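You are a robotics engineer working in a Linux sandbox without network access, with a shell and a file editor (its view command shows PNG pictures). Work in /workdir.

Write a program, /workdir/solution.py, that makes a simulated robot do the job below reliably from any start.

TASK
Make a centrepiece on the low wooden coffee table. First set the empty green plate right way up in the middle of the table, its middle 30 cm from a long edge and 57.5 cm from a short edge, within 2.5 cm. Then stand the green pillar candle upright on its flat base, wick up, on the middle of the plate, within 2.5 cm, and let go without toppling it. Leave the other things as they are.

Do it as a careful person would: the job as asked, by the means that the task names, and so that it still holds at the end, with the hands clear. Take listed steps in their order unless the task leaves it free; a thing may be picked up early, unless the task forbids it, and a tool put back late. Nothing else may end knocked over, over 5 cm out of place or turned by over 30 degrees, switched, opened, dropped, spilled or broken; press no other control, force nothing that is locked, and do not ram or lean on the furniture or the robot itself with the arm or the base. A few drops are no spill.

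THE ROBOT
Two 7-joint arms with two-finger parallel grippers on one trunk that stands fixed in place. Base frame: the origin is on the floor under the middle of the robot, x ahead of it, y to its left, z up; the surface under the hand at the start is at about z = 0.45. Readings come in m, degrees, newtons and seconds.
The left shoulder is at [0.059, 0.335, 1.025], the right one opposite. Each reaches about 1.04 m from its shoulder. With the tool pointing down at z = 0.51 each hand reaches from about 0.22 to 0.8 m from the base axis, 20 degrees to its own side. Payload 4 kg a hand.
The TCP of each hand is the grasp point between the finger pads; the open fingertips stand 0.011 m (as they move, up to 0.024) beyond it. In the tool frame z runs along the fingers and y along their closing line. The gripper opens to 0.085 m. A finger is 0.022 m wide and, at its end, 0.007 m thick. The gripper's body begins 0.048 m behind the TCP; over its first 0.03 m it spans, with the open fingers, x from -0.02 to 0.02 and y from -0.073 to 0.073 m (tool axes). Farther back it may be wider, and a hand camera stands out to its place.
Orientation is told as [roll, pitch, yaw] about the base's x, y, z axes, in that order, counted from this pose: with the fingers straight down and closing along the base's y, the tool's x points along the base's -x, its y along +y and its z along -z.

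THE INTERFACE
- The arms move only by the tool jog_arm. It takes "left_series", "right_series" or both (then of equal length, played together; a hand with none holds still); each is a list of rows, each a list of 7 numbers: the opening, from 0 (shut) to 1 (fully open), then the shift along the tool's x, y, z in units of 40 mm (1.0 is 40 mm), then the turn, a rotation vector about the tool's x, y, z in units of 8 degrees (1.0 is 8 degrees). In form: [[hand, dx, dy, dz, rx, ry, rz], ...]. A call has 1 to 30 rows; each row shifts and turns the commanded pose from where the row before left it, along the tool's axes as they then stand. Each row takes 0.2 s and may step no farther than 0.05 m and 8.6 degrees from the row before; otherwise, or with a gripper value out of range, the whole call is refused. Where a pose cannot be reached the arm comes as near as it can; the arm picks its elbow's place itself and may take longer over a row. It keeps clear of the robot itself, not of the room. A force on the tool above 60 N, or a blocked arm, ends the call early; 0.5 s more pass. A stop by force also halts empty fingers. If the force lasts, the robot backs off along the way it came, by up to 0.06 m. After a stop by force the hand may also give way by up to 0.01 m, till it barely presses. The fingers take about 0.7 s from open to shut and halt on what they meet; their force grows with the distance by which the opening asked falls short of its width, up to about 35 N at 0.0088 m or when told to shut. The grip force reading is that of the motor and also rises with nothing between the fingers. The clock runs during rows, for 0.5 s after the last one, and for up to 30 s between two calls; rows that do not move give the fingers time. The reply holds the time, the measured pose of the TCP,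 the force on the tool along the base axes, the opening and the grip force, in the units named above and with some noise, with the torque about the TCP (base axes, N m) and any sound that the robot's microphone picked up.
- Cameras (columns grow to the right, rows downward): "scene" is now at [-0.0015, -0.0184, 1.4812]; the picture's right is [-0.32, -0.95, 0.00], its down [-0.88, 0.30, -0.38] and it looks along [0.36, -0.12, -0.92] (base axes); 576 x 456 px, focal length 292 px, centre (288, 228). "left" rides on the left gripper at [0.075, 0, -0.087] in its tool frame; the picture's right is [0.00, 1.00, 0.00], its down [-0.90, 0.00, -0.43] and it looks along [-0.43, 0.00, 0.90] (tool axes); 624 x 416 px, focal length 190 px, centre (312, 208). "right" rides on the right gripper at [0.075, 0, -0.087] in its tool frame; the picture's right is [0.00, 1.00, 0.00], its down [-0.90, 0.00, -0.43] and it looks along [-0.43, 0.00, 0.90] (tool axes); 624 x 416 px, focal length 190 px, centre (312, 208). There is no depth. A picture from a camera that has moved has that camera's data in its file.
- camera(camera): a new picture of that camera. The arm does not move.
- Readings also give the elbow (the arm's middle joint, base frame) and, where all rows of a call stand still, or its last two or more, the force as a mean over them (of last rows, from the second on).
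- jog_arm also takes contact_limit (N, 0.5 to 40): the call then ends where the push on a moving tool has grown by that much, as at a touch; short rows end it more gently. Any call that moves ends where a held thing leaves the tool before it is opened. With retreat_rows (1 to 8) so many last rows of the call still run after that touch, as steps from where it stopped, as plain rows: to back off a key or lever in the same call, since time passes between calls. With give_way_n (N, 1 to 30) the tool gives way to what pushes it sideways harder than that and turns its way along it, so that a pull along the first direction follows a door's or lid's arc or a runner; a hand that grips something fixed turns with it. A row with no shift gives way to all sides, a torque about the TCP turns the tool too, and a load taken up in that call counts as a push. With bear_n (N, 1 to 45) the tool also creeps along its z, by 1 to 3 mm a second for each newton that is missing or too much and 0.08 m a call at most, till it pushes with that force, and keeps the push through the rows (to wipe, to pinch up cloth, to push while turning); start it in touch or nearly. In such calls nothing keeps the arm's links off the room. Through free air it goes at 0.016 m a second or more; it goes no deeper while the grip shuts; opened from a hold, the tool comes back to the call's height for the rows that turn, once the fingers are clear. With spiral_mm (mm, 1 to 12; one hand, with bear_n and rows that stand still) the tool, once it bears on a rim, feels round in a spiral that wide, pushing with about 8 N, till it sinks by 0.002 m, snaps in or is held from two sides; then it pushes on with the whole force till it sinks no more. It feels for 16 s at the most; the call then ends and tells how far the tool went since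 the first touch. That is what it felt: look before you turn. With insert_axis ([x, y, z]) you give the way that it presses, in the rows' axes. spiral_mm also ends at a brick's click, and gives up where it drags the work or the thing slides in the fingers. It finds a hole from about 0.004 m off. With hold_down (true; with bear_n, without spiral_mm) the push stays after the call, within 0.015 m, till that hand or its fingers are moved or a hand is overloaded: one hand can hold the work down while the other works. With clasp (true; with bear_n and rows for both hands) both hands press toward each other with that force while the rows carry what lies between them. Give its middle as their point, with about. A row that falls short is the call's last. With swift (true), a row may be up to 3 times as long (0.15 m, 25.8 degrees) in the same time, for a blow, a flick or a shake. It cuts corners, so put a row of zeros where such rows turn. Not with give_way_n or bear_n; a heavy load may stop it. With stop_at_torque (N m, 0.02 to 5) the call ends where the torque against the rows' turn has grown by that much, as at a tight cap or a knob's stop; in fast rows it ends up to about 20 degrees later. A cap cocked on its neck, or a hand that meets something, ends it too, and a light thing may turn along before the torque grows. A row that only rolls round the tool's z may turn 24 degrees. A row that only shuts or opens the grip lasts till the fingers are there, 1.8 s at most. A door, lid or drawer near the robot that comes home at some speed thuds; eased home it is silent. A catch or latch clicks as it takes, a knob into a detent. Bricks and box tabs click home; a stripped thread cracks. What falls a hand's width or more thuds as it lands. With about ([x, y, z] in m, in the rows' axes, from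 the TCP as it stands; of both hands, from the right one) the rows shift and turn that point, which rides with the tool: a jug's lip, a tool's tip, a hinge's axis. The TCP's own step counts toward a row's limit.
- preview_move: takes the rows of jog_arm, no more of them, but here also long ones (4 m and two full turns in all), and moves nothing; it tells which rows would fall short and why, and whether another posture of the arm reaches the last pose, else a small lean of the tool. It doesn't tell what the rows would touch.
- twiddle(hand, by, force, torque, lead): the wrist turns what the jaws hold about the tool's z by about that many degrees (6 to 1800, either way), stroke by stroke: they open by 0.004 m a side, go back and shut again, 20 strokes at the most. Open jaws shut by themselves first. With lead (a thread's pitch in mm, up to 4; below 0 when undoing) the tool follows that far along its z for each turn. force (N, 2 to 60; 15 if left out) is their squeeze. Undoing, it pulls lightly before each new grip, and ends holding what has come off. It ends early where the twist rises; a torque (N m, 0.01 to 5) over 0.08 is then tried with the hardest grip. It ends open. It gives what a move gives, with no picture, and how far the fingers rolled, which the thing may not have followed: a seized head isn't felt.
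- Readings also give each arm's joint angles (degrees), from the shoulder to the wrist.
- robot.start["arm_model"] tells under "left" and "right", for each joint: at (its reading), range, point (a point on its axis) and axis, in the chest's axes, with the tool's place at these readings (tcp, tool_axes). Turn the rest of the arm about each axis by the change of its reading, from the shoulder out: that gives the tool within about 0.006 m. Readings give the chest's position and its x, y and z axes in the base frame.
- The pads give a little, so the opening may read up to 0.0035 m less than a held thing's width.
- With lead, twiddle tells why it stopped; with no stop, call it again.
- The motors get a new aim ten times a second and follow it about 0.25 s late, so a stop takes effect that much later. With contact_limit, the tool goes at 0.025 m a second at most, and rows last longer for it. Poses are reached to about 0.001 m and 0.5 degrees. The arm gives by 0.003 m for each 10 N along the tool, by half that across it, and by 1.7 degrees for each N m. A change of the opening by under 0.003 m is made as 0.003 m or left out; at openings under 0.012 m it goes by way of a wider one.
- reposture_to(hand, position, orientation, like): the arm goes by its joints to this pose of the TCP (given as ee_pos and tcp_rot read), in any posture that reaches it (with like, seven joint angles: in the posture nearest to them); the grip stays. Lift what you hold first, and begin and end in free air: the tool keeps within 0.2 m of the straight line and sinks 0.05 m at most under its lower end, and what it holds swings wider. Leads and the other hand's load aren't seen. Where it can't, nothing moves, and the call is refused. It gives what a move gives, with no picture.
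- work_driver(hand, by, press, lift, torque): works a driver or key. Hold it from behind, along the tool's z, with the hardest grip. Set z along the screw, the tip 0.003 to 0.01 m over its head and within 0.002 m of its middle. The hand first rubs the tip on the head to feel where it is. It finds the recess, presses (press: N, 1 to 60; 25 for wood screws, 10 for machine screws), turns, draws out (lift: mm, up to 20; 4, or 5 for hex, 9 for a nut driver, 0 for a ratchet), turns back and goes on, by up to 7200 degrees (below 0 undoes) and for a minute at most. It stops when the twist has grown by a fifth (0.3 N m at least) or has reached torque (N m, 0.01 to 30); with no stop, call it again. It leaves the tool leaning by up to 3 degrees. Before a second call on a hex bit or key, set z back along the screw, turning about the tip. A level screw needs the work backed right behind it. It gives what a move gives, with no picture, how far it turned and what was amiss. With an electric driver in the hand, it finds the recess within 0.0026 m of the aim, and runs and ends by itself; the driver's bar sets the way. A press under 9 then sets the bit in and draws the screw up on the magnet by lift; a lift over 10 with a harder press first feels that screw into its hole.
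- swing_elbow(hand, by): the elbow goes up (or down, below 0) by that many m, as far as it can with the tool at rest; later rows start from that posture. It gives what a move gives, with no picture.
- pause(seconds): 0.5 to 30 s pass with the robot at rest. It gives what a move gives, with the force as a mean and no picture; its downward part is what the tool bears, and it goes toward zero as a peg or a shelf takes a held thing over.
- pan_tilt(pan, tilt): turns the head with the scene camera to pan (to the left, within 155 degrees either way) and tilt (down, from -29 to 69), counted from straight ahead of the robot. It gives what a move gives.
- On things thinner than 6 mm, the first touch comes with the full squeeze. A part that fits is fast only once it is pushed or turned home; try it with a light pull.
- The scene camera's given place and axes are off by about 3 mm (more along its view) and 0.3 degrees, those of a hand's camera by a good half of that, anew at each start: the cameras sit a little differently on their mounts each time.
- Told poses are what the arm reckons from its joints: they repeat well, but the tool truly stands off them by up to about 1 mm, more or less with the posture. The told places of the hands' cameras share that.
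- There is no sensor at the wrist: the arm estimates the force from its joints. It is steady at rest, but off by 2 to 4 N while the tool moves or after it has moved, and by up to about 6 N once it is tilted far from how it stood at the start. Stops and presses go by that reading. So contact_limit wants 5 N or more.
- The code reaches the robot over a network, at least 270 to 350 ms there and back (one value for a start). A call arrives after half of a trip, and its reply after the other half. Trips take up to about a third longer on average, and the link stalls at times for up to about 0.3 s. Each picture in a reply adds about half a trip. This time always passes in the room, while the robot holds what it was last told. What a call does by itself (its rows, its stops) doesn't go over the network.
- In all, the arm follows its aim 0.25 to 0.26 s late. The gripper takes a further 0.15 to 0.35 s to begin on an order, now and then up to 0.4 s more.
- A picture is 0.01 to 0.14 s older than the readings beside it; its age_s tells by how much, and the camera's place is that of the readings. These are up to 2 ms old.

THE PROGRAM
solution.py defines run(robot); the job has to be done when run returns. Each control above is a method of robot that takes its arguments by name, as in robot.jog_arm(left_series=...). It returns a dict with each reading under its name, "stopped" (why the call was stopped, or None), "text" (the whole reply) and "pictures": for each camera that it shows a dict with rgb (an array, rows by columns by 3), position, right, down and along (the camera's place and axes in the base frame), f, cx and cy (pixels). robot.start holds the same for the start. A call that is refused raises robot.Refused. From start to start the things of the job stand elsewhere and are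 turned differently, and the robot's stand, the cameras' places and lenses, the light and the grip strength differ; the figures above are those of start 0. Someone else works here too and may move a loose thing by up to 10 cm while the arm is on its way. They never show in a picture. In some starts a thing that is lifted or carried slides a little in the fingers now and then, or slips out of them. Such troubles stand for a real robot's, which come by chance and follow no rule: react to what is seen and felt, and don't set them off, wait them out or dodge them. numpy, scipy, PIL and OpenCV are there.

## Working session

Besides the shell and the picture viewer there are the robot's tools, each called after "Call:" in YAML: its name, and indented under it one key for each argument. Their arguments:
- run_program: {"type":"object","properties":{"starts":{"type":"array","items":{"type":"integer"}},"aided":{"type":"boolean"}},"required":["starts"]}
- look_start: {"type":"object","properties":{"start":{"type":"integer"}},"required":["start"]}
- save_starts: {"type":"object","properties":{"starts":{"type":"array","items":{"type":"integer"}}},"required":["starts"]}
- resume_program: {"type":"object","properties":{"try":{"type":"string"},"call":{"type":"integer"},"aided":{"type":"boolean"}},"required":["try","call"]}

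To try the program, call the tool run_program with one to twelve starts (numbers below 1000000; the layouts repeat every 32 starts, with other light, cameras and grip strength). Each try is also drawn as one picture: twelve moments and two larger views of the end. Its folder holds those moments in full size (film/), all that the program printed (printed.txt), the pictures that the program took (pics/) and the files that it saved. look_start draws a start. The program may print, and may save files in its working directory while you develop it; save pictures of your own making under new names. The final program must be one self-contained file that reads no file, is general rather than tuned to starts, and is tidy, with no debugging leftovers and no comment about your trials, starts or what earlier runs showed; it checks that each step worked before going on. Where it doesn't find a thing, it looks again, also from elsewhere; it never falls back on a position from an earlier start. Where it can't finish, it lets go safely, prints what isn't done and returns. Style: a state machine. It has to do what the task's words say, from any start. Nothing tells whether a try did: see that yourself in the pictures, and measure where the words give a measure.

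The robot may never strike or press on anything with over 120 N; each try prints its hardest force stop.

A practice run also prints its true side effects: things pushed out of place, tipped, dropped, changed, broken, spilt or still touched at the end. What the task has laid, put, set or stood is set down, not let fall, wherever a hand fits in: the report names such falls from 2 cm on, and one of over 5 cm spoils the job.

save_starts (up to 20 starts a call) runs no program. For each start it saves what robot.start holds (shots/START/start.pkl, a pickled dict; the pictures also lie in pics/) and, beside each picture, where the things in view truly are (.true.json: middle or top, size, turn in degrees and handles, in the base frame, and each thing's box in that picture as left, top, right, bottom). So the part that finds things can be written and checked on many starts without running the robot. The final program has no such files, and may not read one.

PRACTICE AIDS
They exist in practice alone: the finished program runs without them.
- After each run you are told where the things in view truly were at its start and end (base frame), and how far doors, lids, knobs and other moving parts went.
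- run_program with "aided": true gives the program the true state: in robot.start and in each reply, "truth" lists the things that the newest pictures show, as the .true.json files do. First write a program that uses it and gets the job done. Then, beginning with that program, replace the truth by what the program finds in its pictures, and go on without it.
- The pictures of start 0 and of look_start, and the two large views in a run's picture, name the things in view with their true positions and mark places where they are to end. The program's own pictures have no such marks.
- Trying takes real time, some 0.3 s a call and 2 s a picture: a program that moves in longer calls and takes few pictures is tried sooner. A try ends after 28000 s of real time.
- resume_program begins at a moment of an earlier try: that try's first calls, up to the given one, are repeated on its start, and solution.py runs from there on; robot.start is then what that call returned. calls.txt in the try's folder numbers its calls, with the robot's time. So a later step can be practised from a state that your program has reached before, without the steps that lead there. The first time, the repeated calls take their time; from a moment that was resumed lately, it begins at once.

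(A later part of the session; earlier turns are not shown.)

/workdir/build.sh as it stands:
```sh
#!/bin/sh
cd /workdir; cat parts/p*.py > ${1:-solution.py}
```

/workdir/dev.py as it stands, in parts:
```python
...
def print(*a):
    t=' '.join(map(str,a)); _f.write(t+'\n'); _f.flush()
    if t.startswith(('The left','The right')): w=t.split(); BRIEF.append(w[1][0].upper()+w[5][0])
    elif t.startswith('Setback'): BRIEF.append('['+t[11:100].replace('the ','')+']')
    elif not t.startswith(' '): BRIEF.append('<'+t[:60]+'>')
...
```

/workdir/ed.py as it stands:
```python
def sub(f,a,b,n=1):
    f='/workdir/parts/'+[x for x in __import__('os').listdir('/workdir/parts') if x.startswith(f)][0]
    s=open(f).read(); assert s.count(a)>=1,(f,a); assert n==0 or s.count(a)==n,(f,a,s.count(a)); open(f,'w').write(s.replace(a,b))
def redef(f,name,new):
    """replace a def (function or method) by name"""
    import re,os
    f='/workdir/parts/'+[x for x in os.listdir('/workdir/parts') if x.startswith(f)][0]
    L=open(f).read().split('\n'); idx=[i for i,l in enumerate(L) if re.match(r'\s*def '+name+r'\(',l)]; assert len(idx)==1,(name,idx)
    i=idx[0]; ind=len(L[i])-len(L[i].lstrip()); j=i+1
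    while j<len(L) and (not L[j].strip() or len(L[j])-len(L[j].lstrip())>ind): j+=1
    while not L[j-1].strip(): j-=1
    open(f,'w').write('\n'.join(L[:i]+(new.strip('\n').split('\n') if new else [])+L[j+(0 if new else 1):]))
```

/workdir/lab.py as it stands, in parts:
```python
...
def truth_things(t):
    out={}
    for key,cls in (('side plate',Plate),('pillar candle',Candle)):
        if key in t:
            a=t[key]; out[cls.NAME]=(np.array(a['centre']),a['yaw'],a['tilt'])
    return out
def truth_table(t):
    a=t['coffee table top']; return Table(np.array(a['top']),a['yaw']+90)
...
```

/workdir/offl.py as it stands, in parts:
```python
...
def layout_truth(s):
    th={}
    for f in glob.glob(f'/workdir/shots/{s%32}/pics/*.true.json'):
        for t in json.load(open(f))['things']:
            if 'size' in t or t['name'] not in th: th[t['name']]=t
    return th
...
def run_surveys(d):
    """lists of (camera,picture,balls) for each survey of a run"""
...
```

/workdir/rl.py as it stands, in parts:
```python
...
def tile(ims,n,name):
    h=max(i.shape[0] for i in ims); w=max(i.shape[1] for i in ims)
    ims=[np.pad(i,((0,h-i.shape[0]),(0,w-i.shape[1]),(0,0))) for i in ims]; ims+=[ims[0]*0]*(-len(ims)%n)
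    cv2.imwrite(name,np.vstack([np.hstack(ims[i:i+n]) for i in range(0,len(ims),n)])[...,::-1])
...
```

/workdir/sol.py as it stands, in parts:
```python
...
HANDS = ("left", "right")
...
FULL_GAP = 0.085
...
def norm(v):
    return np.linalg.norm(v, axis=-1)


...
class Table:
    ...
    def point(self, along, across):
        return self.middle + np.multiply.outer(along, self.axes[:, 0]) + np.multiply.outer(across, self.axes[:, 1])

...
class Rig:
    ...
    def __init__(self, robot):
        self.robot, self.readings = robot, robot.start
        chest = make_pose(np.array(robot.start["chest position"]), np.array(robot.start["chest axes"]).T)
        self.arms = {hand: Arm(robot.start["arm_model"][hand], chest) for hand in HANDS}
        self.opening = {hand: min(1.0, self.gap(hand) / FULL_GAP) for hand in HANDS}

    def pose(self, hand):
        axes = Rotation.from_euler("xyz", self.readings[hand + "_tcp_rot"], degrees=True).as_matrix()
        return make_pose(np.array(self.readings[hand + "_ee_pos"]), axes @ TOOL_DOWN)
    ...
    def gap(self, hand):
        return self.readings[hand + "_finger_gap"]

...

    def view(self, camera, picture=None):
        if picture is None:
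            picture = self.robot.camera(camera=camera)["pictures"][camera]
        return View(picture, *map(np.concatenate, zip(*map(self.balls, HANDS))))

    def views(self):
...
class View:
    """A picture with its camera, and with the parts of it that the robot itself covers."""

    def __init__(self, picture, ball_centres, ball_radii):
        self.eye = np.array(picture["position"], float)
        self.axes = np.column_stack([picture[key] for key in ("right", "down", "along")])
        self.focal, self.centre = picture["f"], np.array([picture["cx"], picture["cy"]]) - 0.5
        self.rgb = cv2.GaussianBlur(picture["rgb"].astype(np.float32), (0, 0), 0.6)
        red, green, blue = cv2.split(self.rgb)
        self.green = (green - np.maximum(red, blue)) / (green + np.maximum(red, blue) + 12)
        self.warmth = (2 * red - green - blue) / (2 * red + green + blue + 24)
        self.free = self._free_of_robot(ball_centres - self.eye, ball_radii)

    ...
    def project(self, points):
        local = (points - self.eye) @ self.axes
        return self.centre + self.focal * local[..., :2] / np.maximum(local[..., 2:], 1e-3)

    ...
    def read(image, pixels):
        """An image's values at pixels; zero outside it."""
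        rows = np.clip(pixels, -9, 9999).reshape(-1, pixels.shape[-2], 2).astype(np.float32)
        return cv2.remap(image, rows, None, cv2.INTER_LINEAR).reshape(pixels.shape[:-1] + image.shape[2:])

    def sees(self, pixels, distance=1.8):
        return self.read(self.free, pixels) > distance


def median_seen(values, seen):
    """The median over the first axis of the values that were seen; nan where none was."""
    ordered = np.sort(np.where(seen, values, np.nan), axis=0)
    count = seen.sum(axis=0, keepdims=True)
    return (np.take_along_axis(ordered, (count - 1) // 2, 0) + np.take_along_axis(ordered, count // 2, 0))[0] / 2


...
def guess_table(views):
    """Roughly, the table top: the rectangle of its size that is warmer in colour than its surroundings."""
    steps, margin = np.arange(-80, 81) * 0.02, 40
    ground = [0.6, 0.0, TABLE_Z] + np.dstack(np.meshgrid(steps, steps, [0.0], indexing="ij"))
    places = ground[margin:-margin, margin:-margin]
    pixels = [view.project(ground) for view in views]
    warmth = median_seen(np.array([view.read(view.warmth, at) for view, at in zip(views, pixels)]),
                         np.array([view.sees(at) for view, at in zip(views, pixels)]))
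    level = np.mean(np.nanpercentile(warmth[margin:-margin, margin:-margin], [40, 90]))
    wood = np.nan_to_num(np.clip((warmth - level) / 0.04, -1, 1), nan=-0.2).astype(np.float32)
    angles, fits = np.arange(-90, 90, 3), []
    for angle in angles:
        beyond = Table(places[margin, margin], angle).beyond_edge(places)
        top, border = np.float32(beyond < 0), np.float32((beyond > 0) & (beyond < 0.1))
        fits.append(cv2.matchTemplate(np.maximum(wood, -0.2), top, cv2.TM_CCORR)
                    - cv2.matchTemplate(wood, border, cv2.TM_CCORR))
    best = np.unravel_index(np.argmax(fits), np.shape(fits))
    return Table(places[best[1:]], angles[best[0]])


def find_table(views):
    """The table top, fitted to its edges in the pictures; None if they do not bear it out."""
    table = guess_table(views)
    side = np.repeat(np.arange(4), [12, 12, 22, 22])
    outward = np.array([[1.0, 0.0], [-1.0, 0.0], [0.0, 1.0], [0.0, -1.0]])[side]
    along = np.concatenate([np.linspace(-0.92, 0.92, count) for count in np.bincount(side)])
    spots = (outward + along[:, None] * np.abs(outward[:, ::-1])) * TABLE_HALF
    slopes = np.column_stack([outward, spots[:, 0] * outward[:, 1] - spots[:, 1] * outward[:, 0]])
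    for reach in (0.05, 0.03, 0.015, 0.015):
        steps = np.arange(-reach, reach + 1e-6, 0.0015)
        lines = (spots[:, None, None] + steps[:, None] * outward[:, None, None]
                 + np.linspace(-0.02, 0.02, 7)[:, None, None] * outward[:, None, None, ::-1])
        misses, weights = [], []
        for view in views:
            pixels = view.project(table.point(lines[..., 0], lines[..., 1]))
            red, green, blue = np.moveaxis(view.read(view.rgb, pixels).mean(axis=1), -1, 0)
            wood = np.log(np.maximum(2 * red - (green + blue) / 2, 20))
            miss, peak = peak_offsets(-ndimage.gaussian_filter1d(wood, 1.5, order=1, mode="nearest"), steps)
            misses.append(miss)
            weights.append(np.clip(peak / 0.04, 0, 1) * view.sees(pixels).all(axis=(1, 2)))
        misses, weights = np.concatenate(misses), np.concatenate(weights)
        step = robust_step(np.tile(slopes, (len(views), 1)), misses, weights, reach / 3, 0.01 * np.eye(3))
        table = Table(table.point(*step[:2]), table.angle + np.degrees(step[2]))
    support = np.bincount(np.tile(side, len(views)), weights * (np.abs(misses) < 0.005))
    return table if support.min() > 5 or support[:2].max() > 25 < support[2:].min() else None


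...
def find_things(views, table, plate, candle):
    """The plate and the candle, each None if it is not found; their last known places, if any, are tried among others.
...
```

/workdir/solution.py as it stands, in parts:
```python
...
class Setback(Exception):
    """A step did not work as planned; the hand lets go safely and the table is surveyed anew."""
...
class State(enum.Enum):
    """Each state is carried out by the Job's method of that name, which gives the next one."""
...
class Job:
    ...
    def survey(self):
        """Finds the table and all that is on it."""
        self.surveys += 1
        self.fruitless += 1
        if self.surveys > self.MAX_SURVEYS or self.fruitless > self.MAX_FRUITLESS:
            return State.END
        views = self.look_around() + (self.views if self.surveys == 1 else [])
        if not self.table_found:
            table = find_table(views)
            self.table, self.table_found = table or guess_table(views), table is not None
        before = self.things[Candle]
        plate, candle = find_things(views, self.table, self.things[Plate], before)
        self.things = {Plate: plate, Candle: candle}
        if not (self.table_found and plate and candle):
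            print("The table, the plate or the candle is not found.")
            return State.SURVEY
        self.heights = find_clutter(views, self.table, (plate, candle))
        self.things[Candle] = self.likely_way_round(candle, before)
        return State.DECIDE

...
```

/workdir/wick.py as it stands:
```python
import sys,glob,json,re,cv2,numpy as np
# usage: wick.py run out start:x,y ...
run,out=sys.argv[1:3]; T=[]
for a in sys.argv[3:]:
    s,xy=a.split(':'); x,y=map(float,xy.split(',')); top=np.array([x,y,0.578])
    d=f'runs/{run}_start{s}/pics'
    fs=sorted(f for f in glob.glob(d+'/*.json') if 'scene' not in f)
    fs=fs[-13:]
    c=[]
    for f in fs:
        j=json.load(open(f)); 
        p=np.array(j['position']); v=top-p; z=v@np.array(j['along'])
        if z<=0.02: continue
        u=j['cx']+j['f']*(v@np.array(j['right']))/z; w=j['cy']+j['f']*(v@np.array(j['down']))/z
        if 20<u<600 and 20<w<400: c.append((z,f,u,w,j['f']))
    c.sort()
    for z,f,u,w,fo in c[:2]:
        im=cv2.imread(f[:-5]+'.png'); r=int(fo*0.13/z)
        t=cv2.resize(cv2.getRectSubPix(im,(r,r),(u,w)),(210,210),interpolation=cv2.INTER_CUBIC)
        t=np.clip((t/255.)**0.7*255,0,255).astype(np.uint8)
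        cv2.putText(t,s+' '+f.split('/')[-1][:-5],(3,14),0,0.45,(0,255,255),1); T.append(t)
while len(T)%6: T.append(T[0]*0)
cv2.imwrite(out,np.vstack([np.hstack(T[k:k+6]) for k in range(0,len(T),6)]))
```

```bash
cd /workdir && cat > t_tab2.py <<'E'
from offl import *
import sys,inspect
src=inspect.getsource(sol.find_table).replace("return table if","print('  support',support.round(1),'table',table.middle.round(3),round(table.angle,1));return table if"); exec(src)
gs=inspect.getsource(sol.guess_table).replace("    angles, fits =","    IM.append(wood)\n    angles, fits ="); IM=[]; exec(gs)
for d in sys.argv[1:]:
    s=int(d.split('start')[1]); th=layout_truth(s); tt=truth_table(th); print(d,tt)
    for k,S in zip(range(3),run_surveys(d)):
        V=[View(p,*b) for c,p,b in S]
        print('  guess',guess_table(V)); IM.pop(); find_table(V)
im=np.hstack([cv2.resize(np.uint8((w[::-1,::-1]+1)*127),None,fx=1.3,fy=1.3) for w in IM]); cv2.imwrite('v/t.png',im)
E
python t_tab2.py runs/035_start1057 runs/032_start1026
```

```text
runs/035_start1057 Table(middle=array([ 0.548, -0.159,  0.45 ]), angle=45.0)
  guess Table(middle=array([ 0.54, -0.58,  0.45]), angle=np.int64(-36))
  support [ 0.1 15.5 13.   8.3] table [ 0.507 -0.601  0.45 ] -39.1
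  guess Table(middle=array([ 0.3 , -0.4 ,  0.45]), angle=np.int64(45))
  support [ 1.   1.7 84.6 79.1] table [ 0.321 -0.386  0.45 ] 45.0
  guess Table(middle=array([ 0.84, -0.78,  0.45]), angle=np.int64(-63))
  support [ 0.  15.9  0.6 10.1] table [ 0.909 -0.771  0.45 ] -57.7
runs/032_start1026 Table(middle=array([ 0.548, -0.159,  0.45 ]), angle=45.0)
  guess Table(middle=array([ 0.56, -0.46,  0.45]), angle=np.int64(-63))
  support [ 0.5 16.7 20.6  9.9] table [ 0.575 -0.429  0.45 ] -61.2
  guess Table(middle=array([ 0.58, -0.12,  0.45]), angle=np.int64(45))
  support [  0.3  57.5 150.6  82.3] table [ 0.546 -0.158  0.45 ] 45.0
  guess Table(middle=array([ 0.82, -0.76,  0.45]), angle=np.int64(-63))
  support [ 0.2 11.9  2.2 10.4] table [ 0.851 -0.739  0.45 ] -60.6
```

View /workdir/v/t.png

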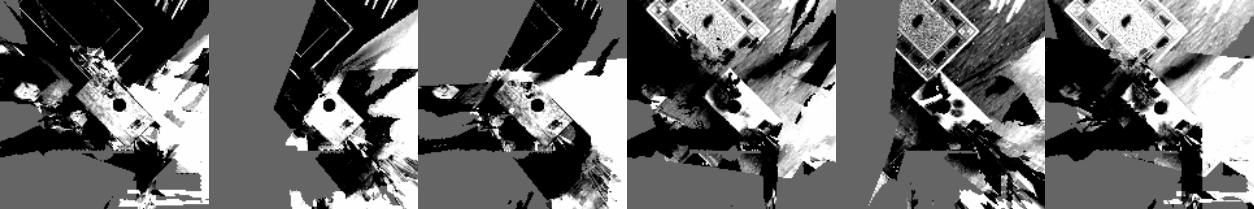

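```bash
cd /workdir; ls -d runs/0{20,2[6-9],3[0-5]}_start* | wc -l; cat > t_cast2.py <<'E'
from offl import *
R=[]
for d in sorted(glob.glob('runs/02[06-9]_start*')+glob.glob('runs/03[0-5]_start*')):
    s=int(d.split('start')[1]); th=layout_truth(s)
    if 'coffee table top' not in th or any(r[0]==s for r in R): continue
    try: S=next(run_surveys(d))
    except StopIteration: continue
    tt=truth_table(th); c=np.array(th['pillar candle']['centre']); V=[View(p,*b) for _,p,b in S]
    g=np.random.default_rng(0); top=tt.point(g.uniform(-.55,.55,800),g.uniform(-.28,.28,800)); cp=c+g.normal(0,.008,(30,3))
    for cam in ('scene','left','right'):
        vs=[v for (cc,_,_),v in zip(S,V) if cc==cam]; v0=vs[-1]
        def col(pts):
            a=np.vstack([v.read(v.rgb,v.project(pts))[v.sees(v.project(pts))] for v in vs]); return a
        ch=lambda a:np.median(np.log(a[:,[0,2]]+1)-np.log(a[:,1:2]+1),0) if len(a) else np.full(2,np.nan)
        own=v0.rgb[v0.free<(0.2 if cam!='scene' else 1.2)]
        R.append((s,cam,ch(col(top)),ch(col(cp)),ch(v0.rgb[v0.free>1.8]),ch(own),ch(np.vstack([v.rgb[v.free>1.8][::7] for v in vs])),np.array([ch(v.rgb[v.free>1.8][::7]) for v in vs]).std(0)))
pickle.dump(R,open('cast.pkl','wb'))
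for cam in ('scene','left','right'):
    A=np.array([r[2:] for r in R if r[1]==cam]); print(cam,len(A))
    for j,n in enumerate(['wood','candle','start world','start own','survey world','per-pic sd']): print('  ',n,'mean',np.nanmean(A[:,j],0).round(3),'sd',np.nanstd(A[:,j],0).round(3),'min',np.nanmin(A[:,j],0).round(2),'max',np.nanmax(A[:,j],0).round(2))
    for j,n in ((2,'start world'),(3,'start own'),(4,'survey world')):
        print('   resid',n,'wood',np.nanstd(A[:,0]-A[:,j],0).round(3),'candle',np.nanstd(A[:,1]-A[:,j],0).round(3))
E
time python t_cast2.py
```

```text
84
scene 76
   wood mean [ 0.396 -0.487] sd [0.032 0.034] min [ 0.33 -0.6 ] max [ 0.46 -0.41]
   candle mean [-0.315 -0.371] sd [0.044 0.049] min [-0.4  -0.52] max [-0.16 -0.2 ]
   start world mean [ 0.283 -0.322] sd [0.024 0.019] min [ 0.23 -0.36] max [ 0.34 -0.29]
   start own mean [ 0.089 -0.113] sd [0.029 0.021] min [ 0.03 -0.17] max [ 0.17 -0.06]
   survey world mean [ 0.286 -0.33 ] sd [0.023 0.019] min [ 0.24 -0.38] max [ 0.34 -0.29]
   per-pic sd mean [0.005 0.008] sd [0.004 0.006] min [0. 0.] max [0.02 0.02]
   resid start world wood [0.026 0.029] candle [0.041 0.045]
   resid start own wood [0.035 0.039] candle [0.041 0.043]
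   resid survey world wood [0.023 0.028] candle [0.042 0.045]
left 76
   wood mean [ 0.441 -0.575] sd [0.047 0.038] min [ 0.39 -0.85] max [ 0.8  -0.51]
   candle mean [-0.363 -0.423] sd [0.053 0.066] min [-0.45 -0.62] max [-0.01 -0.33]
   start world mean [ 0.286 -0.328] sd [0.049 0.034] min [ 0.23 -0.58] max [ 0.66 -0.29]
   start own mean [ 0.036 -0.082] sd [0.059 0.044] min [-0.03 -0.34] max [0.45 0.  ]
   survey world mean [ 0.292 -0.347] sd [0.048 0.034] min [ 0.23 -0.59] max [ 0.65 -0.31]
   per-pic sd mean [0.026 0.022] sd [0.004 0.008] min [0.01 0.01] max [0.03 0.04]
   resid start world wood [0.01  0.012] candle [0.025 0.06 ]
   resid start own wood [0.023 0.026] candle [0.025 0.06 ]
   resid survey world wood [0.012 0.015] candle [0.019 0.062]
right 76
   wood mean [ 0.439 -0.598] sd [0.049 0.039] min [ 0.1  -0.67] max [ 0.51 -0.38]
   candle mean [-0.325 -0.411] sd [0.074 0.064] min [-0.63 -0.56] max [-0.21 -0.18]
   start world mean [ 0.302 -0.339] sd [0.05  0.034] min [-0.04 -0.4 ] max [ 0.37 -0.13]
   start own mean [ 0.025 -0.066] sd [0.062 0.041] min [-0.38 -0.13] max [0.12 0.16]
   survey world mean [ 0.324 -0.371] sd [0.052 0.037] min [-0.03 -0.45] max [ 0.4  -0.16]
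   per-pic sd mean [0.021 0.028] sd [0.003 0.006] min [0.01 0.02] max [0.03 0.04]
   resid start world wood [0.008 0.017] candle [0.056 0.053]
   resid start own wood [0.023 0.029] candle [0.06  0.057]
   resid survey world wood [0.01  0.016] candle [0.052 0.056]
real	1m4.367s
user	0m58.697s
sys	0m3.252s
```

Call:
save_starts:
  starts: [2016,2017,2018,2019,2020,2022,2023,2024,2025,2026,2027,2028,2029,2030,2031,2032,2033,2034,2035,2036]

```text
shots/2016: start.pkl, pics/000_scene.true.json, pics/000_right.true.json, pics/000_left.true.json
shots/2017: start.pkl, pics/000_scene.true.json, pics/000_right.true.json, pics/000_left.true.json
shots/2018: start.pkl, pics/000_scene.true.json, pics/000_right.true.json, pics/000_left.true.json
shots/2019: start.pkl, pics/000_scene.true.json, pics/000_right.true.json, pics/000_left.true.json
shots/2020: start.pkl, pics/000_scene.true.json, pics/000_right.true.json, pics/000_left.true.json
shots/2022: start.pkl, pics/000_scene.true.json, pics/000_right.true.json, pics/000_left.true.json
shots/2023: start.pkl, pics/000_scene.true.json, pics/000_right.true.json, pics/000_left.true.json
shots/2024: start.pkl, pics/000_scene.true.json, pics/000_right.true.json, pics/000_left.true.json
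shots/2025: start.pkl, pics/000_scene.true.json, pics/000_right.true.json, pics/000_left.true.json
shots/2026: start.pkl, pics/000_scene.true.json, pics/000_right.true.json, pics/000_left.true.json
shots/2027: start.pkl, pics/000_scene.true.json, pics/000_right.true.json, pics/000_left.true.json
shots/2028: start.pkl, pics/000_scene.true.json, pics/000_right.true.json, pics/000_left.true.json
shots/2029: start.pkl, pics/000_scene.true.json, pics/000_right.true.json, pics/000_left.true.json
shots/2030: start.pkl, pics/000_scene.true.json, pics/000_right.true.json, pics/000_left.true.json
shots/2031: start.pkl, pics/000_scene.true.json, pics/000_right.true.json, pics/000_left.true.json
shots/2032: start.pkl, pics/000_scene.true.json, pics/000_right.true.json, pics/000_left.true.json
shots/2033: start.pkl, pics/000_scene.true.json, pics/000_right.true.json, pics/000_left.true.json
shots/2034: start.pkl, pics/000_scene.true.json, pics/000_right.true.json, pics/000_left.true.json
shots/2035: start.pkl, pics/000_scene.true.json, pics/000_right.true.json, pics/000_left.true.json
shots/2036: start.pkl, pics/000_scene.true.json, pics/000_right.true.json, pics/000_left.true.json
```

```bash
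cd /workdir && cat > t_cams.py <<'E'
import glob,cv2,numpy as np,sys
R=[];seen=set()
for f in sorted(glob.glob('runs/0*_start*/pics/000_*.png')+glob.glob('shots/*/pics/000_*.png')):
    s=int(f.split('start')[1].split('/')[0]) if 'runs' in f else int(f.split('/')[1]); cam=f[:-4].split('_')[-1]
    if 'runs' in f and not open(f.split('/pics')[0]+'/calls.txt').read(): continue
    if (s,cam) in seen: continue
    seen.add((s,cam)); im=cv2.imread(f)[...,::-1].astype(np.float32); a=im[:230].reshape(-1,3)
    g=im[...,1]; hp=g-cv2.GaussianBlur(g,(0,0),1); hp2=cv2.GaussianBlur(g,(0,0),1)-cv2.GaussianBlur(g,(0,0),3)
    R.append((s,cam,np.median(a[:,1]),*np.median(np.log(a[:,[0,2]]+1)-np.log(a[:,1:2]+1),0),np.median(np.abs(hp)),np.percentile(np.abs(hp),99)/np.percentile(np.abs(hp2),99),(a.max(1)>250).mean(),np.percentile(g,1)))
print(len({r[0] for r in R}),'starts')
for cam in('scene','left','right'):
    Q=[r for r in R if r[1]==cam]; A=np.array([r[2:] for r in Q]); m=np.median(A,0); sd=1.48*np.median(abs(A-m),0)+[0,0,0,0,0,.005,1]
    print(cam,'level,r,b,noise,sharp,sat,black',m.round(2),'sd',sd.round(3))
    for r,a in zip(Q,A):
        if (abs(a-m)>4*sd).any(): print('   ',r[0],a.round(2))
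E
python t_cams.py; ls shots/2016/pics
```

```text
000_left.json
000_left.png
000_left.true.json
000_right.json
000_right.png
000_right.true.json
000_scene.json
000_scene.png
000_scene.true.jsonTraceback (most recent call last):
  File "/workdir/t_cams.py", line 5, in <module>
    if 'runs' in f and not open(f.split('/pics')[0]+'/calls.txt').read(): continue
                           ~~~~^^^^^^^^^^^^^^^^^^^^^^^^^^^^^^^^^^
FileNotFoundError: [Errno 2] No such file or directory: 'runs/005_start0/calls.txt'
```

```bash
cd /workdir && sed -i "/calls.txt/d" t_cams.py && sed -i "s#glob.glob('runs/0\*_start\*/pics/000_\*.png')+glob.glob('shots/\*/pics/000_\*.png')#glob.glob('runs/0[23]*_start*/pics/000_*.png')+glob.glob('shots/*/pics/000_*.png')#" t_cams.py && python t_cams.py
```

```text
126 starts
scene level,r,b,noise,sharp,sat,black [ 1.10e+02  2.50e-01 -3.10e-01  1.30e+00  1.08e+00  1.00e-02  3.60e+01] sd [10.36   0.023  0.025  0.347  0.308  0.014  5.44 ]
    2023 [63.    0.31 -0.37  0.96  0.9   0.   17.  ]
left level,r,b,noise,sharp,sat,black [93.    0.31 -0.33  1.07  0.78  0.   16.  ] sd [1.11e+01 2.40e-02 2.40e-02 2.63e-01 2.03e-01 1.00e-02 3.96e+00]
    1057 [ 7.1e+01  6.8e-01 -6.0e-01  8.1e-01  7.9e-01  1.0e-02  1.1e+01]
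right level,r,b,noise,sharp,sat,black [92.    0.32 -0.36  0.93  0.71  0.   17.  ] sd [8.88e+00 3.10e-02 2.80e-02 2.72e-01 2.31e-01 7.00e-03 3.96e+00]
    1026 [ 1.0e+02 -3.0e-02 -1.4e-01  8.8e-01  5.5e-01  0.0e+00  2.3e+01]
    1045 [98.    0.2  -0.25  1.03  0.53  0.   17.  ]
    1068 [ 1.2e+02  3.5e-01 -3.6e-01  9.2e-01  7.3e-01  4.0e-02  2.6e+01]
    2023 [ 1.09e+02  2.00e-01 -2.60e-01  1.20e+00  1.15e+00  1.00e-02  1.60e+01]
```

Call:
save_starts:
  starts: [2037,2038,2040,2041,2042,2043,2044,2045,2046,2048,2049,2050,2051,2052,2054,2055,2056,2057,2058,2059]

```text
shots/2037: start.pkl, pics/000_scene.true.json, pics/000_right.true.json, pics/000_left.true.json
shots/2038: start.pkl, pics/000_scene.true.json, pics/000_right.true.json, pics/000_left.true.json
shots/2040: start.pkl, pics/000_scene.true.json, pics/000_right.true.json, pics/000_left.true.json
shots/2041: start.pkl, pics/000_scene.true.json, pics/000_right.true.json, pics/000_left.true.json
shots/2042: start.pkl, pics/000_scene.true.json, pics/000_right.true.json, pics/000_left.true.json
shots/2043: start.pkl, pics/000_scene.true.json, pics/000_right.true.json, pics/000_left.true.json
shots/2044: start.pkl, pics/000_scene.true.json, pics/000_right.true.json, pics/000_left.true.json
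shots/2045: start.pkl, pics/000_scene.true.json, pics/000_right.true.json, pics/000_left.true.json
shots/2046: start.pkl, pics/000_scene.true.json, pics/000_right.true.json, pics/000_left.true.json
shots/2048: start.pkl, pics/000_scene.true.json, pics/000_right.true.json, pics/000_left.true.json
shots/2049: start.pkl, pics/000_scene.true.json, pics/000_right.true.json, pics/000_left.true.json
shots/2050: start.pkl, pics/000_scene.true.json, pics/000_right.true.json, pics/000_left.true.json
shots/2051: start.pkl, pics/000_scene.true.json, pics/000_right.true.json, pics/000_left.true.json
shots/2052: start.pkl, pics/000_scene.true.json, pics/000_right.true.json, pics/000_left.true.json
shots/2054: start.pkl, pics/000_scene.true.json, pics/000_right.true.json, pics/000_left.true.json
shots/2055: start.pkl, pics/000_scene.true.json, pics/000_right.true.json, pics/000_left.true.json
shots/2056: start.pkl, pics/000_scene.true.json, pics/000_right.true.json, pics/000_left.true.json
shots/2057: start.pkl, pics/000_scene.true.json, pics/000_right.true.json, pics/000_left.true.json
shots/2058: start.pkl, pics/000_scene.true.json, pics/000_right.true.json, pics/000_left.true.json
shots/2059: start.pkl, pics/000_scene.true.json, pics/000_right.true.json, pics/000_left.true.json
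```

Call:
save_starts:
  starts: [2060,2061,2062,2063,2064,2065,2066,2067,2068,2069,2070,2072,2073,2074,2075,2076,2077,2078,2080,2081]

```text
shots/2060: start.pkl, pics/000_scene.true.json, pics/000_right.true.json, pics/000_left.true.json
shots/2061: start.pkl, pics/000_scene.true.json, pics/000_right.true.json, pics/000_left.true.json
shots/2062: start.pkl, pics/000_scene.true.json, pics/000_right.true.json, pics/000_left.true.json
shots/2063: start.pkl, pics/000_scene.true.json, pics/000_right.true.json, pics/000_left.true.json
shots/2064: start.pkl, pics/000_scene.true.json, pics/000_right.true.json, pics/000_left.true.json
shots/2065: start.pkl, pics/000_scene.true.json, pics/000_right.true.json, pics/000_left.true.json
shots/2066: start.pkl, pics/000_scene.true.json, pics/000_right.true.json, pics/000_left.true.json
shots/2067: start.pkl, pics/000_scene.true.json, pics/000_right.true.json, pics/000_left.true.json
shots/2068: start.pkl, pics/000_scene.true.json, pics/000_right.true.json, pics/000_left.true.json
shots/2069: start.pkl, pics/000_scene.true.json, pics/000_right.true.json, pics/000_left.true.json
shots/2070: start.pkl, pics/000_scene.true.json, pics/000_right.true.json, pics/000_left.true.json
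shots/2072: start.pkl, pics/000_scene.true.json, pics/000_right.true.json, pics/000_left.true.json
shots/2073: start.pkl, pics/000_scene.true.json, pics/000_right.true.json, pics/000_left.true.json
shots/2074: start.pkl, pics/000_scene.true.json, pics/000_right.true.json, pics/000_left.true.json
shots/2075: start.pkl, pics/000_scene.true.json, pics/000_right.true.json, pics/000_left.true.json
shots/2076: start.pkl, pics/000_scene.true.json, pics/000_right.true.json, pics/000_left.true.json
shots/2077: start.pkl, pics/000_scene.true.json, pics/000_right.true.json, pics/000_left.true.json
shots/2078: start.pkl, pics/000_scene.true.json, pics/000_right.true.json, pics/000_left.true.json
shots/2080: start.pkl, pics/000_scene.true.json, pics/000_right.true.json, pics/000_left.true.json
shots/2081: start.pkl, pics/000_scene.true.json, pics/000_right.true.json, pics/000_left.true.json
```

Call:
save_starts:
  starts: [2082,2083,2084,2086,2087,2088,2089,2090,2091,2092,2093,2094,2095,2096,2097,2098,2099,2100,2101,2102]

```text
shots/2082: start.pkl, pics/000_scene.true.json, pics/000_right.true.json, pics/000_left.true.json
shots/2083: start.pkl, pics/000_scene.true.json, pics/000_right.true.json, pics/000_left.true.json
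shots/2084: start.pkl, pics/000_scene.true.json, pics/000_right.true.json, pics/000_left.true.json
shots/2086: start.pkl, pics/000_scene.true.json, pics/000_right.true.json, pics/000_left.true.json
shots/2087: start.pkl, pics/000_scene.true.json, pics/000_right.true.json, pics/000_left.true.json
shots/2088: start.pkl, pics/000_scene.true.json, pics/000_right.true.json, pics/000_left.true.json
shots/2089: start.pkl, pics/000_scene.true.json, pics/000_right.true.json, pics/000_left.true.json
shots/2090: start.pkl, pics/000_scene.true.json, pics/000_right.true.json, pics/000_left.true.json
shots/2091: start.pkl, pics/000_scene.true.json, pics/000_right.true.json, pics/000_left.true.json
shots/2092: start.pkl, pics/000_scene.true.json, pics/000_right.true.json, pics/000_left.true.json
shots/2093: start.pkl, pics/000_scene.true.json, pics/000_right.true.json, pics/000_left.true.json
shots/2094: start.pkl, pics/000_scene.true.json, pics/000_right.true.json, pics/000_left.true.json
shots/2095: start.pkl, pics/000_scene.true.json, pics/000_right.true.json, pics/000_left.true.json
shots/2096: start.pkl, pics/000_scene.true.json, pics/000_right.true.json, pics/000_left.true.json
shots/2097: start.pkl, pics/000_scene.true.json, pics/000_right.true.json, pics/000_left.true.json
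shots/2098: start.pkl, pics/000_scene.true.json, pics/000_right.true.json, pics/000_left.true.json
shots/2099: start.pkl, pics/000_scene.true.json, pics/000_right.true.json, pics/000_left.true.json
shots/2100: start.pkl, pics/000_scene.true.json, pics/000_right.true.json, pics/000_left.true.json
shots/2101: start.pkl, pics/000_scene.true.json, pics/000_right.true.json, pics/000_left.true.json
shots/2102: start.pkl, pics/000_scene.true.json, pics/000_right.true.json, pics/000_left.true.json
```

```bash
cd /workdir; sed -i 's/^R=\[\];seen/np.set_printoptions(suppress=True,linewidth=150)\nR=[];seen/' t_cams.py; python t_cams.py
```

```text
186 starts
scene level,r,b,noise,sharp,sat,black [109.5    0.26  -0.31   1.32   1.1    0.01  36.  ] sd [10.36   0.024  0.026  0.369  0.323  0.014  5.44 ]
    2023 [63.    0.31 -0.37  0.96  0.9   0.   17.  ]
    2076 [113.     0.16  -0.23   0.99   0.8    0.    35.  ]
left level,r,b,noise,sharp,sat,black [93.    0.31 -0.33  1.08  0.79  0.   16.  ] sd [10.36   0.027  0.022  0.277  0.225  0.01   3.96 ]
    1057 [71.    0.68 -0.6   0.81  0.79  0.01 11.  ]
right level,r,b,noise,sharp,sat,black [92.    0.32 -0.35  0.95  0.72  0.   18.  ] sd [8.88  0.029 0.027 0.262 0.224 0.008 3.96 ]
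    1026 [100.    -0.03  -0.14   0.88   0.55   0.    23.  ]
    1045 [98.    0.2  -0.25  1.03  0.53  0.   17.  ]
    1068 [120.     0.35  -0.36   0.92   0.73   0.04  26.  ]
    2023 [109.     0.2   -0.26   1.2    1.15   0.01  16.  ]
    2059 [106.     0.29  -0.28   0.97   0.63   0.04  23.  ]
    2091 [92.    0.29 -0.28  1.68  0.91  0.06 19.  ]
```

```bash
cd /workdir && cp -r parts parts_032 && cp sol.py sol_old.py && python - <<'E'
from ed import *
sub('p2','''        self.opening = {hand: min(1.0, self.gap(hand) / FULL_GAP) for hand in HANDS}
''','''        self.opening = {hand: min(1.0, self.gap(hand) / FULL_GAP) for hand in HANDS}
        self.gains = colour_gains({camera: View(picture, *self.body())
                                   for camera, picture in robot.start["pictures"].items()})
''')
sub('p2','''    def view(self, camera, picture=None):
        if picture is None:
            picture = self.robot.camera(camera=camera)["pictures"][camera]
        return View(picture, *map(np.concatenate, zip(*map(self.balls, HANDS))))
''','''    def body(self):
        """Centres and radii of the balls that fill both arms."""
        return map(np.concatenate, zip(*map(self.balls, HANDS)))

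    def view(self, camera, picture=None):
        if picture is None:
            picture = self.robot.camera(camera=camera)["pictures"][camera]
        return View(picture, *self.body(), self.gains[camera])
''')
sub('p3','''ball_centres, ball_radii):
        self.eye''','''ball_centres, ball_radii, gains=np.ones(3)):
        self.eye''')
sub('p3','''        self.rgb = cv2.GaussianBlur(picture["rgb"].astype(np.float32), (0, 0), 0.6)
''','''        balanced = np.minimum(picture["rgb"] * gains, 255 * gains.min())  # glare stays white
        self.rgb = cv2.GaussianBlur(np.float32(balanced), (0, 0), 0.6)
''')
sub('p3','''def median_seen(values, seen):''','''def colour_gains(views):
    """For each camera, the gains that make it show the room in the tint and brightness of the middle one."""
    colours = np.array([np.median(view.rgb[view.free > 1.8], axis=0) + 1 for view in views.values()])
    usual = np.median(colours / colours[:, 1:2], axis=0) * np.median(colours[:, 1])
    return dict(zip(views, usual / colours))


def median_seen(values, seen):''')
E
cat > t_bal.py <<'E'
# usage: t_bal.py old|new fault part
from offl import *
import sys,sol_old
mode,fault,part=sys.argv[1],sys.argv[2],int(sys.argv[3]); M=sol if mode=='new' else sol_old
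cv2.setNumThreads(1)
def spoil(S,s):
    if fault=='none': return S
    g=np.random.default_rng(s); cam=['scene','left','right'][s%3]; t=g.choice([-1,1])*g.uniform(.3,.48)
    gain={'cast':np.exp([t,0,-.7*t])*np.exp(-abs(t)*.4),'tint':np.exp([0,t*.5,0]),'level':np.exp(np.ones(3)*(t*1.8 if t<0 else t))}[fault]
    return [(c,dict(p,rgb=np.uint8(np.clip(p['rgb']*gain,0,255))) if c==cam else p,b) for c,p,b in S]
def views(S):
    if mode=='old': return [M.View(p,*b) for c,p,b in S]
    G=colour_gains({c:View(p,*b) for c,p,b in S[-3:]}); return [View(p,*b,G[c]) for c,p,b in S]
seen=set();E=[];bad=0
for d in sorted(glob.glob('runs/02[06-9]_start*')+glob.glob('runs/03[0-5]_start*')):
    s=int(d.split('start')[1])
    if s in seen: continue
    seen.add(s)
    if len(seen)%2!=part or (fault!='none' and s<1000): continue
    th=layout_truth(s); tt=truth_table(th); V=views(spoil(next(run_surveys(d)),s))
    g0=M.guess_table(V[-3:]); t=M.find_table(V); P,C=M.find_things(V,t or tt,None,None); tr=truth_things(th)
    e=[norm(g0.middle-tt.middle)]+[np.nan if a is None else norm(getattr(a,k)-b) for a,k,b in((t,'middle',tt.middle),(P,'centre',tr['plate'][0]),(C,'centre',tr['candle'][0]))]
    E.append(e)
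    if not (np.array(e)<[.2,.008,.008,.008]).all() or (P.axis[2]>0)!=(s%32!=6): print(' ',s,(np.array(e)*1000).round(1),None if P is None else P.axis.round(2))
E=np.array(E)*1000; print(mode,fault,len(E),'guess,table,plate,candle mean',np.nanmean(E,0).round(1),'max',np.nanmax(E,0).round(1),'missing',np.isnan(E).sum(0))
E
python -c "import lab"; export OMP_NUM_THREADS=1 OPENBLAS_NUM_THREADS=1; time (for p in 0 1; do (python t_bal.py old none $p; python t_bal.py new none $p) > o$p.txt 2>&1 & done; wait); cat o0.txt o1.txt
```

```text
  88 [204.4   2.4   2.3   2.8] [0. 0. 1.]
  90 [204.4   2.2   1.9   0.6] [0. 0. 1.]
  1026 [78.6  nan  1.8  2.7] [0. 0. 1.]
  1042 [232.7   0.9   1.4   0.9] [0. 0. 1.]
  1046 [246.8   1.7   0.4   1.6] [0. 0. 1.]
  1057 [289.2   nan   1.8   2.6] [0. 0. 1.]
old none 38 guess,table,plate,candle mean [68.3  2.5  1.9  2.2] max [289.2   6.2   4.7   5. ] missing [0 2 0 0]
  88 [204.4   2.4   2.3   2.8] [0. 0. 1.]
  90 [232.7   2.3   1.8   0.6] [0. 0. 1.]
  1042 [232.7   0.9   1.4   1. ] [0. 0. 1.]
  1046 [246.8   1.7   0.4   1.6] [0. 0. 1.]
new none 38 guess,table,plate,candle mean [51.5  2.5  1.9  2.2] max [246.8   6.2   4.7   5. ] missing [0 0 0 0]
  74 [218.5   2.6   0.7   2.2] [0. 0. 1.]
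  86 [218.5   2.4   1.1   0.6] [0. 0. 1.]
  91 [2.185e+02 2.000e-01 1.800e+00 2.100e+00] [0. 0. 1.]
  1032 [218.5   2.2   1.    1.3] [0. 0. 1.]
  1034 [218.5   4.4   2.    2.7] [0. 0. 1.]
  1058 [204.4   0.9   1.2   1. ] [0. 0. 1.]
old none 38 guess,table,plate,candle mean [63.9  2.6  1.7  2.3] max [218.5   5.7   5.6   4.3] missing [0 0 0 0]
  74 [218.5   2.6   0.7   2.2] [0. 0. 1.]
  86 [218.5   2.4   1.1   0.6] [0. 0. 1.]
  1051 [218.5   0.8   1.    1.4] [0. 0. 1.]
  1032 [218.5   2.1   1.    1.4] [0. 0. 1.]
  1034 [218.5   4.4   2.1   2.7] [0. 0. 1.]
  1048 [218.7   1.2   0.7   1.8] [0. 0. 1.]
new none 38 guess,table,plate,candle mean [59.2  2.6  1.7  2.3] max [218.7   5.7   5.6   4.3] missing [0 0 0 0]
real	2m16.476s
user	4m14.813s
sys	0m8.632s
```

```bash
cd /workdir; sed -i 's/(np.array(e)<\[.2,/(np.array(e)<[.4,/' t_bal.py; export OMP_NUM_THREADS=1 OPENBLAS_NUM_THREADS=1; time (for p in 0 1; do (for f in cast tint level; do python t_bal.py old $f $p | tail -1; python t_bal.py new $f $p; done) > o$p.txt 2>&1 & done; wait); cat o0.txt o1.txt
```

```text
old cast 18 guess,table,plate,candle mean [160.8   2.8   1.9   2.5] max [974.3   6.5   5.1   4.7] missing [0 7 1 5]
new cast 18 guess,table,plate,candle mean [59.9  2.5  1.5  2.1] max [246.8   6.2   3.6   4.7] missing [0 0 0 0]
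old tint 18 guess,table,plate,candle mean [90.2  2.4  1.5  2.1] max [345.8   6.2   3.6   4.6] missing [0 1 0 0]
new tint 18 guess,table,plate,candle mean [61.1  2.4  1.5  2.1] max [246.8   6.2   3.6   4.6] missing [0 0 0 0]
old level 18 guess,table,plate,candle mean [101.5   2.4   1.5   2.1] max [289.2   6.2   3.6   4.6] missing [0 2 0 0]
new level 18 guess,table,plate,candle mean [93.7  2.5  1.5  2.1] max [246.8   6.2   3.6   4.6] missing [0 0 0 0]
old cast 18 guess,table,plate,candle mean [164.8  16.3   1.8   4.3] max [662.6 241.1   5.3  20.2] missing [0 1 0 4]
new cast 18 guess,table,plate,candle mean [73.6  2.3  1.4  1.9] max [218.7   4.5   2.7   3.8] missing [0 0 0 0]
old tint 18 guess,table,plate,candle mean [42.6  2.3  1.4  2. ] max [218.7   4.5   2.7   3.8] missing [0 0 0 0]
new tint 18 guess,table,plate,candle mean [73.6  2.3  1.4  2. ] max [218.7   4.5   2.7   3.8] missing [0 0 0 0]
old level 18 guess,table,plate,candle mean [82.   2.3  1.3  2. ] max [218.7   4.5   2.8   3.7] missing [0 0 0 0]
new level 18 guess,table,plate,candle mean [73.6  2.3  1.3  2. ] max [218.7   4.5   2.7   3.8] missing [0 0 0 0]
real	3m20.854s
user	6m19.279s
sys	0m13.373s
```

```bash
cd /workdir && cat > t_tab3.py <<'E'
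from offl import *
import sys,inspect
part=int(sys.argv[1]); cv2.setNumThreads(1); L={}
src=inspect.getsource(sol.find_table).replace("def find_table(views):","def find_table(views,table):").replace("    table = guess_table(views)\n","").replace("return table if","return table,support,table if"); exec(src)
gs=inspect.getsource(sol.guess_table).replace("    best =","    L.update(fits=np.array(fits),places=places,angles=angles)\n    best ="); exec(gs)
seen=set();R=[];W=[]
for d in sorted(glob.glob('runs/02[06-9]_start*')+glob.glob('runs/03[0-5]_start*')):
    s=int(d.split('start')[1])
    if s in seen: continue
    seen.add(s)
    if len(seen)%2!=part: continue
    tt=truth_table(layout_truth(s)); S=next(run_surveys(d))
    G=colour_gains({c:View(p,*b) for c,p,b in S[-3:]}); V=[View(p,*b,G[c]) for c,p,b in S]
    g=guess_table(V); F=L['fits']; far=(norm(L['places']-tt.middle)>.1)[None]|(abs((L['angles']-tt.angle+90)%180-90)>10)[:,None,None]
    t,sup,_=find_table(V,g); R.append([s,norm(g.middle-tt.middle)*1000,F[far].max()/F.max(),sup[:2].min(),sup[:2].max(),sup[2:].min()])
    for sh in(-.3,-.2,-.1,.1,.2,.3):
        t,sup,ok=find_table(V,Table(tt.point(sh,0),tt.angle))
        if norm(t.middle-tt.middle)>.02: W.append([s,sh,ok is not None,sup[:2].min(),sup[:2].max(),sup[2:].min()])
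np.set_printoptions(suppress=True,linewidth=150,precision=2)
R=np.array(R);W=np.array(W,float); print('true: guess err, runner-up, short min, short max, long min\n',np.percentile(R[:,1:],[0,5,50,95,100],axis=0))
print('wrong accepted',W[:,2].sum(),'of',len(W)); print(np.percentile(W[:,3:],[50,95,100],axis=0)); print(W[W[:,2]>0][:8]); print(R[np.argsort(R[:,3])[:5]])
E
export OMP_NUM_THREADS=1 OPENBLAS_NUM_THREADS=1; time (for p in 0 1; do python t_tab3.py $p > o$p.txt 2>&1 & done; wait); cat o0.txt o1.txt
```

```text
true: guess err, runner-up, short min, short max, long min
 [[  3.16   0.84  30.35  56.26  98.21]
 [  3.16   0.84  36.88  67.41 109.07]
 [  8.06   0.88  65.71  89.43 141.62]
 [ 15.1    0.92  78.58 103.83 166.38]
 [ 20.62   0.95  91.8  110.32 169.13]]
wrong accepted 84.0 of 228
[[  3.85  12.05 122.26]
 [ 11.23  56.91 152.85]
 [ 16.19  64.23 167.1 ]]
[[ 68.     0.1    1.     6.71  12.64 127.54]
 [ 68.     0.2    1.    16.19  61.64 114.54]
 [ 73.     0.1    1.     5.1   15.09 146.94]
 [ 73.     0.2    1.     8.56  57.01 134.98]
 [ 76.    -0.3    1.     8.57   9.72 127.99]
 [ 76.     0.2    1.    13.43  54.79 107.67]
 [ 78.    -0.2    1.     6.63  16.8  103.67]
 [ 78.     0.2    1.     6.25  40.55  79.07]]
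[[  90.      8.06    0.85   30.35   94.1   124.19]
 [1037.      3.16    0.85   31.47   91.87  147.15]
 [   6.      8.06    0.87   37.84   92.02  154.46]
 [1049.      8.06    0.88   38.     68.89  107.83]
 [1046.      8.06    0.87   38.33   80.52  135.48]]
true: guess err, runner-up, short min, short max, long min
 [[  3.16   0.83   0.    58.39 106.22]
 [  3.16   0.84   9.43  62.55 114.86]
 [  8.06   0.87  63.83  86.39 141.69]
 [ 11.18   0.93  82.76 105.21 161.81]
 [ 13.6    0.94  93.75 128.09 166.51]]
wrong accepted 94.0 of 228
[[  4.19  12.1  121.38]
 [ 10.63  56.57 149.21]
 [ 16.4   68.47 170.31]]
[[ 66.    -0.1    1.     5.06  10.54 139.47]
 [ 66.     0.1    1.     5.8   12.39 122.52]
 [ 66.     0.2    1.     8.23  36.24 103.49]
 [ 72.    -0.3    1.     9.89  20.35 120.49]
 [ 72.    -0.2    1.     6.48  13.19 131.96]
 [ 72.     0.2    1.     9.18  28.24 115.22]
 [ 74.    -0.2    1.     5.47  15.84 135.93]
 [ 74.    -0.1    1.     5.21  20.31 142.81]]
[[  72.      8.06    0.87    0.     78.45  144.54]
 [  66.      8.06    0.88    7.84   84.26  142.47]
 [  81.      8.06    0.85    9.71   92.24  121.36]
 [1024.      3.16    0.85   35.68   66.55  115.14]
 [  83.      3.16    0.86   40.19   59.29  113.26]]
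real	0m58.647s
user	1m51.805s
sys	0m2.288s
```

```bash
cd /workdir && python - <<'E'
from ed import *
sub('p3','''def find_table(views):
    """The table top, fitted to its edges in the pictures; None if they do not bear it out."""
    table = guess_table(views)
''','''def fit_table(table, views):
    """Moves the table top onto its edges in the views; also gives how well each, the short ones first, shows there."""
''')
sub('p3','''    support = np.bincount(np.tile(side, len(views)), weights * (np.abs(misses) < 0.005))
    return table if support.min() > 5 or support[:2].max() > 25 < support[2:].min() else None
''','''    return table, np.bincount(np.tile(side, len(views)), weights * (np.abs(misses) < 0.005))


def find_table(views):
    """The table top where its edges show best, at or along from the rough guess; None if they do not bear it out."""
    guess = guess_table(views)
    fits = [fit_table(Table(guess.point(along, 0), guess.angle), views) for along in np.arange(-4, 5) * 0.06]
    table, support = max(fits, key=lambda fit: fit[1].sum())
    return table if min(support[:2].max(), support[2:].min()) > 35 else None
''')
E
cat > t_tab4.py <<'E'
from offl import *
import sys
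part=int(sys.argv[1]); cv2.setNumThreads(1); real=sol.guess_table
seen=set();R=[]
for d in sorted(glob.glob('runs/02[06-9]_start*')+glob.glob('runs/03[0-5]_start*')):
    s=int(d.split('start')[1])
    if s in seen: continue
    seen.add(s)
    if len(seen)%2!=part: continue
    tt=truth_table(layout_truth(s)); SS=[S for _,S in zip(range(2),run_surveys(d))]
    G=colour_gains({c:View(p,*b) for c,p,b in SS[0][-3:]})
    for k,S in enumerate(SS):
        V=[View(p,*b,G[c]) for c,p,b in S]; row=[s,k]
        for off in (None,np.random.default_rng(s).uniform(-.24,.24)):
            sol.guess_table=real if off is None else lambda v:Table(tt.point(off,.01),tt.angle+1)
            t0=time.process_time(); t=sol.find_table(V); row+=[np.nan if t is None else norm(t.middle-tt.middle)*1000]
        R.append(row+[time.process_time()-t0])
np.set_printoptions(suppress=True,linewidth=150,precision=1)
R=np.array(R); print(len(R),np.nanmean(R[:,2:],0),np.nanmax(R[:,2:],0)); print(R[~(R[:,2:4]<8).all(1)])
E
python -c "import lab"; export OMP_NUM_THREADS=1 OPENBLAS_NUM_THREADS=1; time (for p in 0 1; do python t_tab4.py $p > o$p.txt 2>&1 & done; wait); cat o0.txt o1.txt
```

```text
74 [2.6 2.6 0.5] [7.5 7.5 0.7]
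[]
73 [2.6 2.6 0.5] [6.  6.  0.8]
[]
real	2m17.167s
user	4m23.284s
sys	0m4.117s
```

```bash
cd /workdir && python - <<'E'
from ed import *
sub('p8','''        if not (self.table_found and plate and candle):
            print("The table, the plate or the candle is not found.")
            return State.SURVEY
''','''        missing = [name for name, found in (("table", self.table_found), ("plate", plate), ("candle", candle))
                   if not found]
        if missing:
            raise Setback("the " + " and the ".join(missing) + " cannot be found")
''')
E
./build.sh; python -c "import solution"; awk 'length>120' solution.py; diff solution_032.py solution.py
python wick.py 035 v/w.png 1048:0.554,-0.155 1049:0.515,-0.12 1050:0.551,-0.158 1052:0.514,-0.119 1054:0.512,-0.123 1058:0.548,-0.154 1062:0.52,-0.117 1068:0.509,-0.131 1085:0.483,-0.161 1094:0.515,-0.121 1126:0.52,-0.123
```

```text
344a345,346
>         self.gains = colour_gains({camera: View(picture, *self.body())
>                                    for camera, picture in robot.start["pictures"].items()})
358a361,364
>     def body(self):
>         """Centres and radii of the balls that fill both arms."""
>         return map(np.concatenate, zip(*map(self.balls, HANDS)))
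> 
362c368
<         return View(picture, *map(np.concatenate, zip(*map(self.balls, HANDS))))
---
>         return View(picture, *self.body(), self.gains[camera])
451c457
<     def __init__(self, picture, ball_centres, ball_radii):
---
>     def __init__(self, picture, ball_centres, ball_radii, gains=np.ones(3)):
455c461,462
<         self.rgb = cv2.GaussianBlur(picture["rgb"].astype(np.float32), (0, 0), 0.6)
---
>         balanced = np.minimum(picture["rgb"] * gains, 255 * gains.min())  # glare stays white
>         self.rgb = cv2.GaussianBlur(np.float32(balanced), (0, 0), 0.6)
495a503,509
> def colour_gains(views):
>     """For each camera, the gains that make it show the room in the tint and brightness of the middle one."""
>     colours = np.array([np.median(view.rgb[view.free > 1.8], axis=0) + 1 for view in views.values()])
>     usual = np.median(colours / colours[:, 1:2], axis=0) * np.median(colours[:, 1])
>     return dict(zip(views, usual / colours))
> 
> 
540,542c554,555
< def find_table(views):
<     """The table top, fitted to its edges in the pictures; None if they do not bear it out."""
<     table = guess_table(views)
---
> def fit_table(table, views):
>     """Moves the table top onto its edges in the views; also gives how well each, the short ones first, shows there."""
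563,564c576,584
<     support = np.bincount(np.tile(side, len(views)), weights * (np.abs(misses) < 0.005))
<     return table if support.min() > 5 or support[:2].max() > 25 < support[2:].min() else None
---
>     return table, np.bincount(np.tile(side, len(views)), weights * (np.abs(misses) < 0.005))
> 
> 
> def find_table(views):
>     """The table top where its edges show best, at or along from the rough guess; None if they do not bear it out."""
>     guess = guess_table(views)
>     fits = [fit_table(Table(guess.point(along, 0), guess.angle), views) for along in np.arange(-4, 5) * 0.06]
>     table, support = max(fits, key=lambda fit: fit[1].sum())
>     return table if min(support[:2].max(), support[2:].min()) > 35 else None
1279,1281c1299,1302
<         if not (self.table_found and plate and candle):
<             print("The table, the plate or the candle is not found.")
<             return State.SURVEY
---
>         missing = [name for name, found in (("table", self.table_found), ("plate", plate), ("candle", candle))
>                    if not found]
>         if missing:
>             raise Setback("the " + " and the ".join(missing) + " cannot be found")
```

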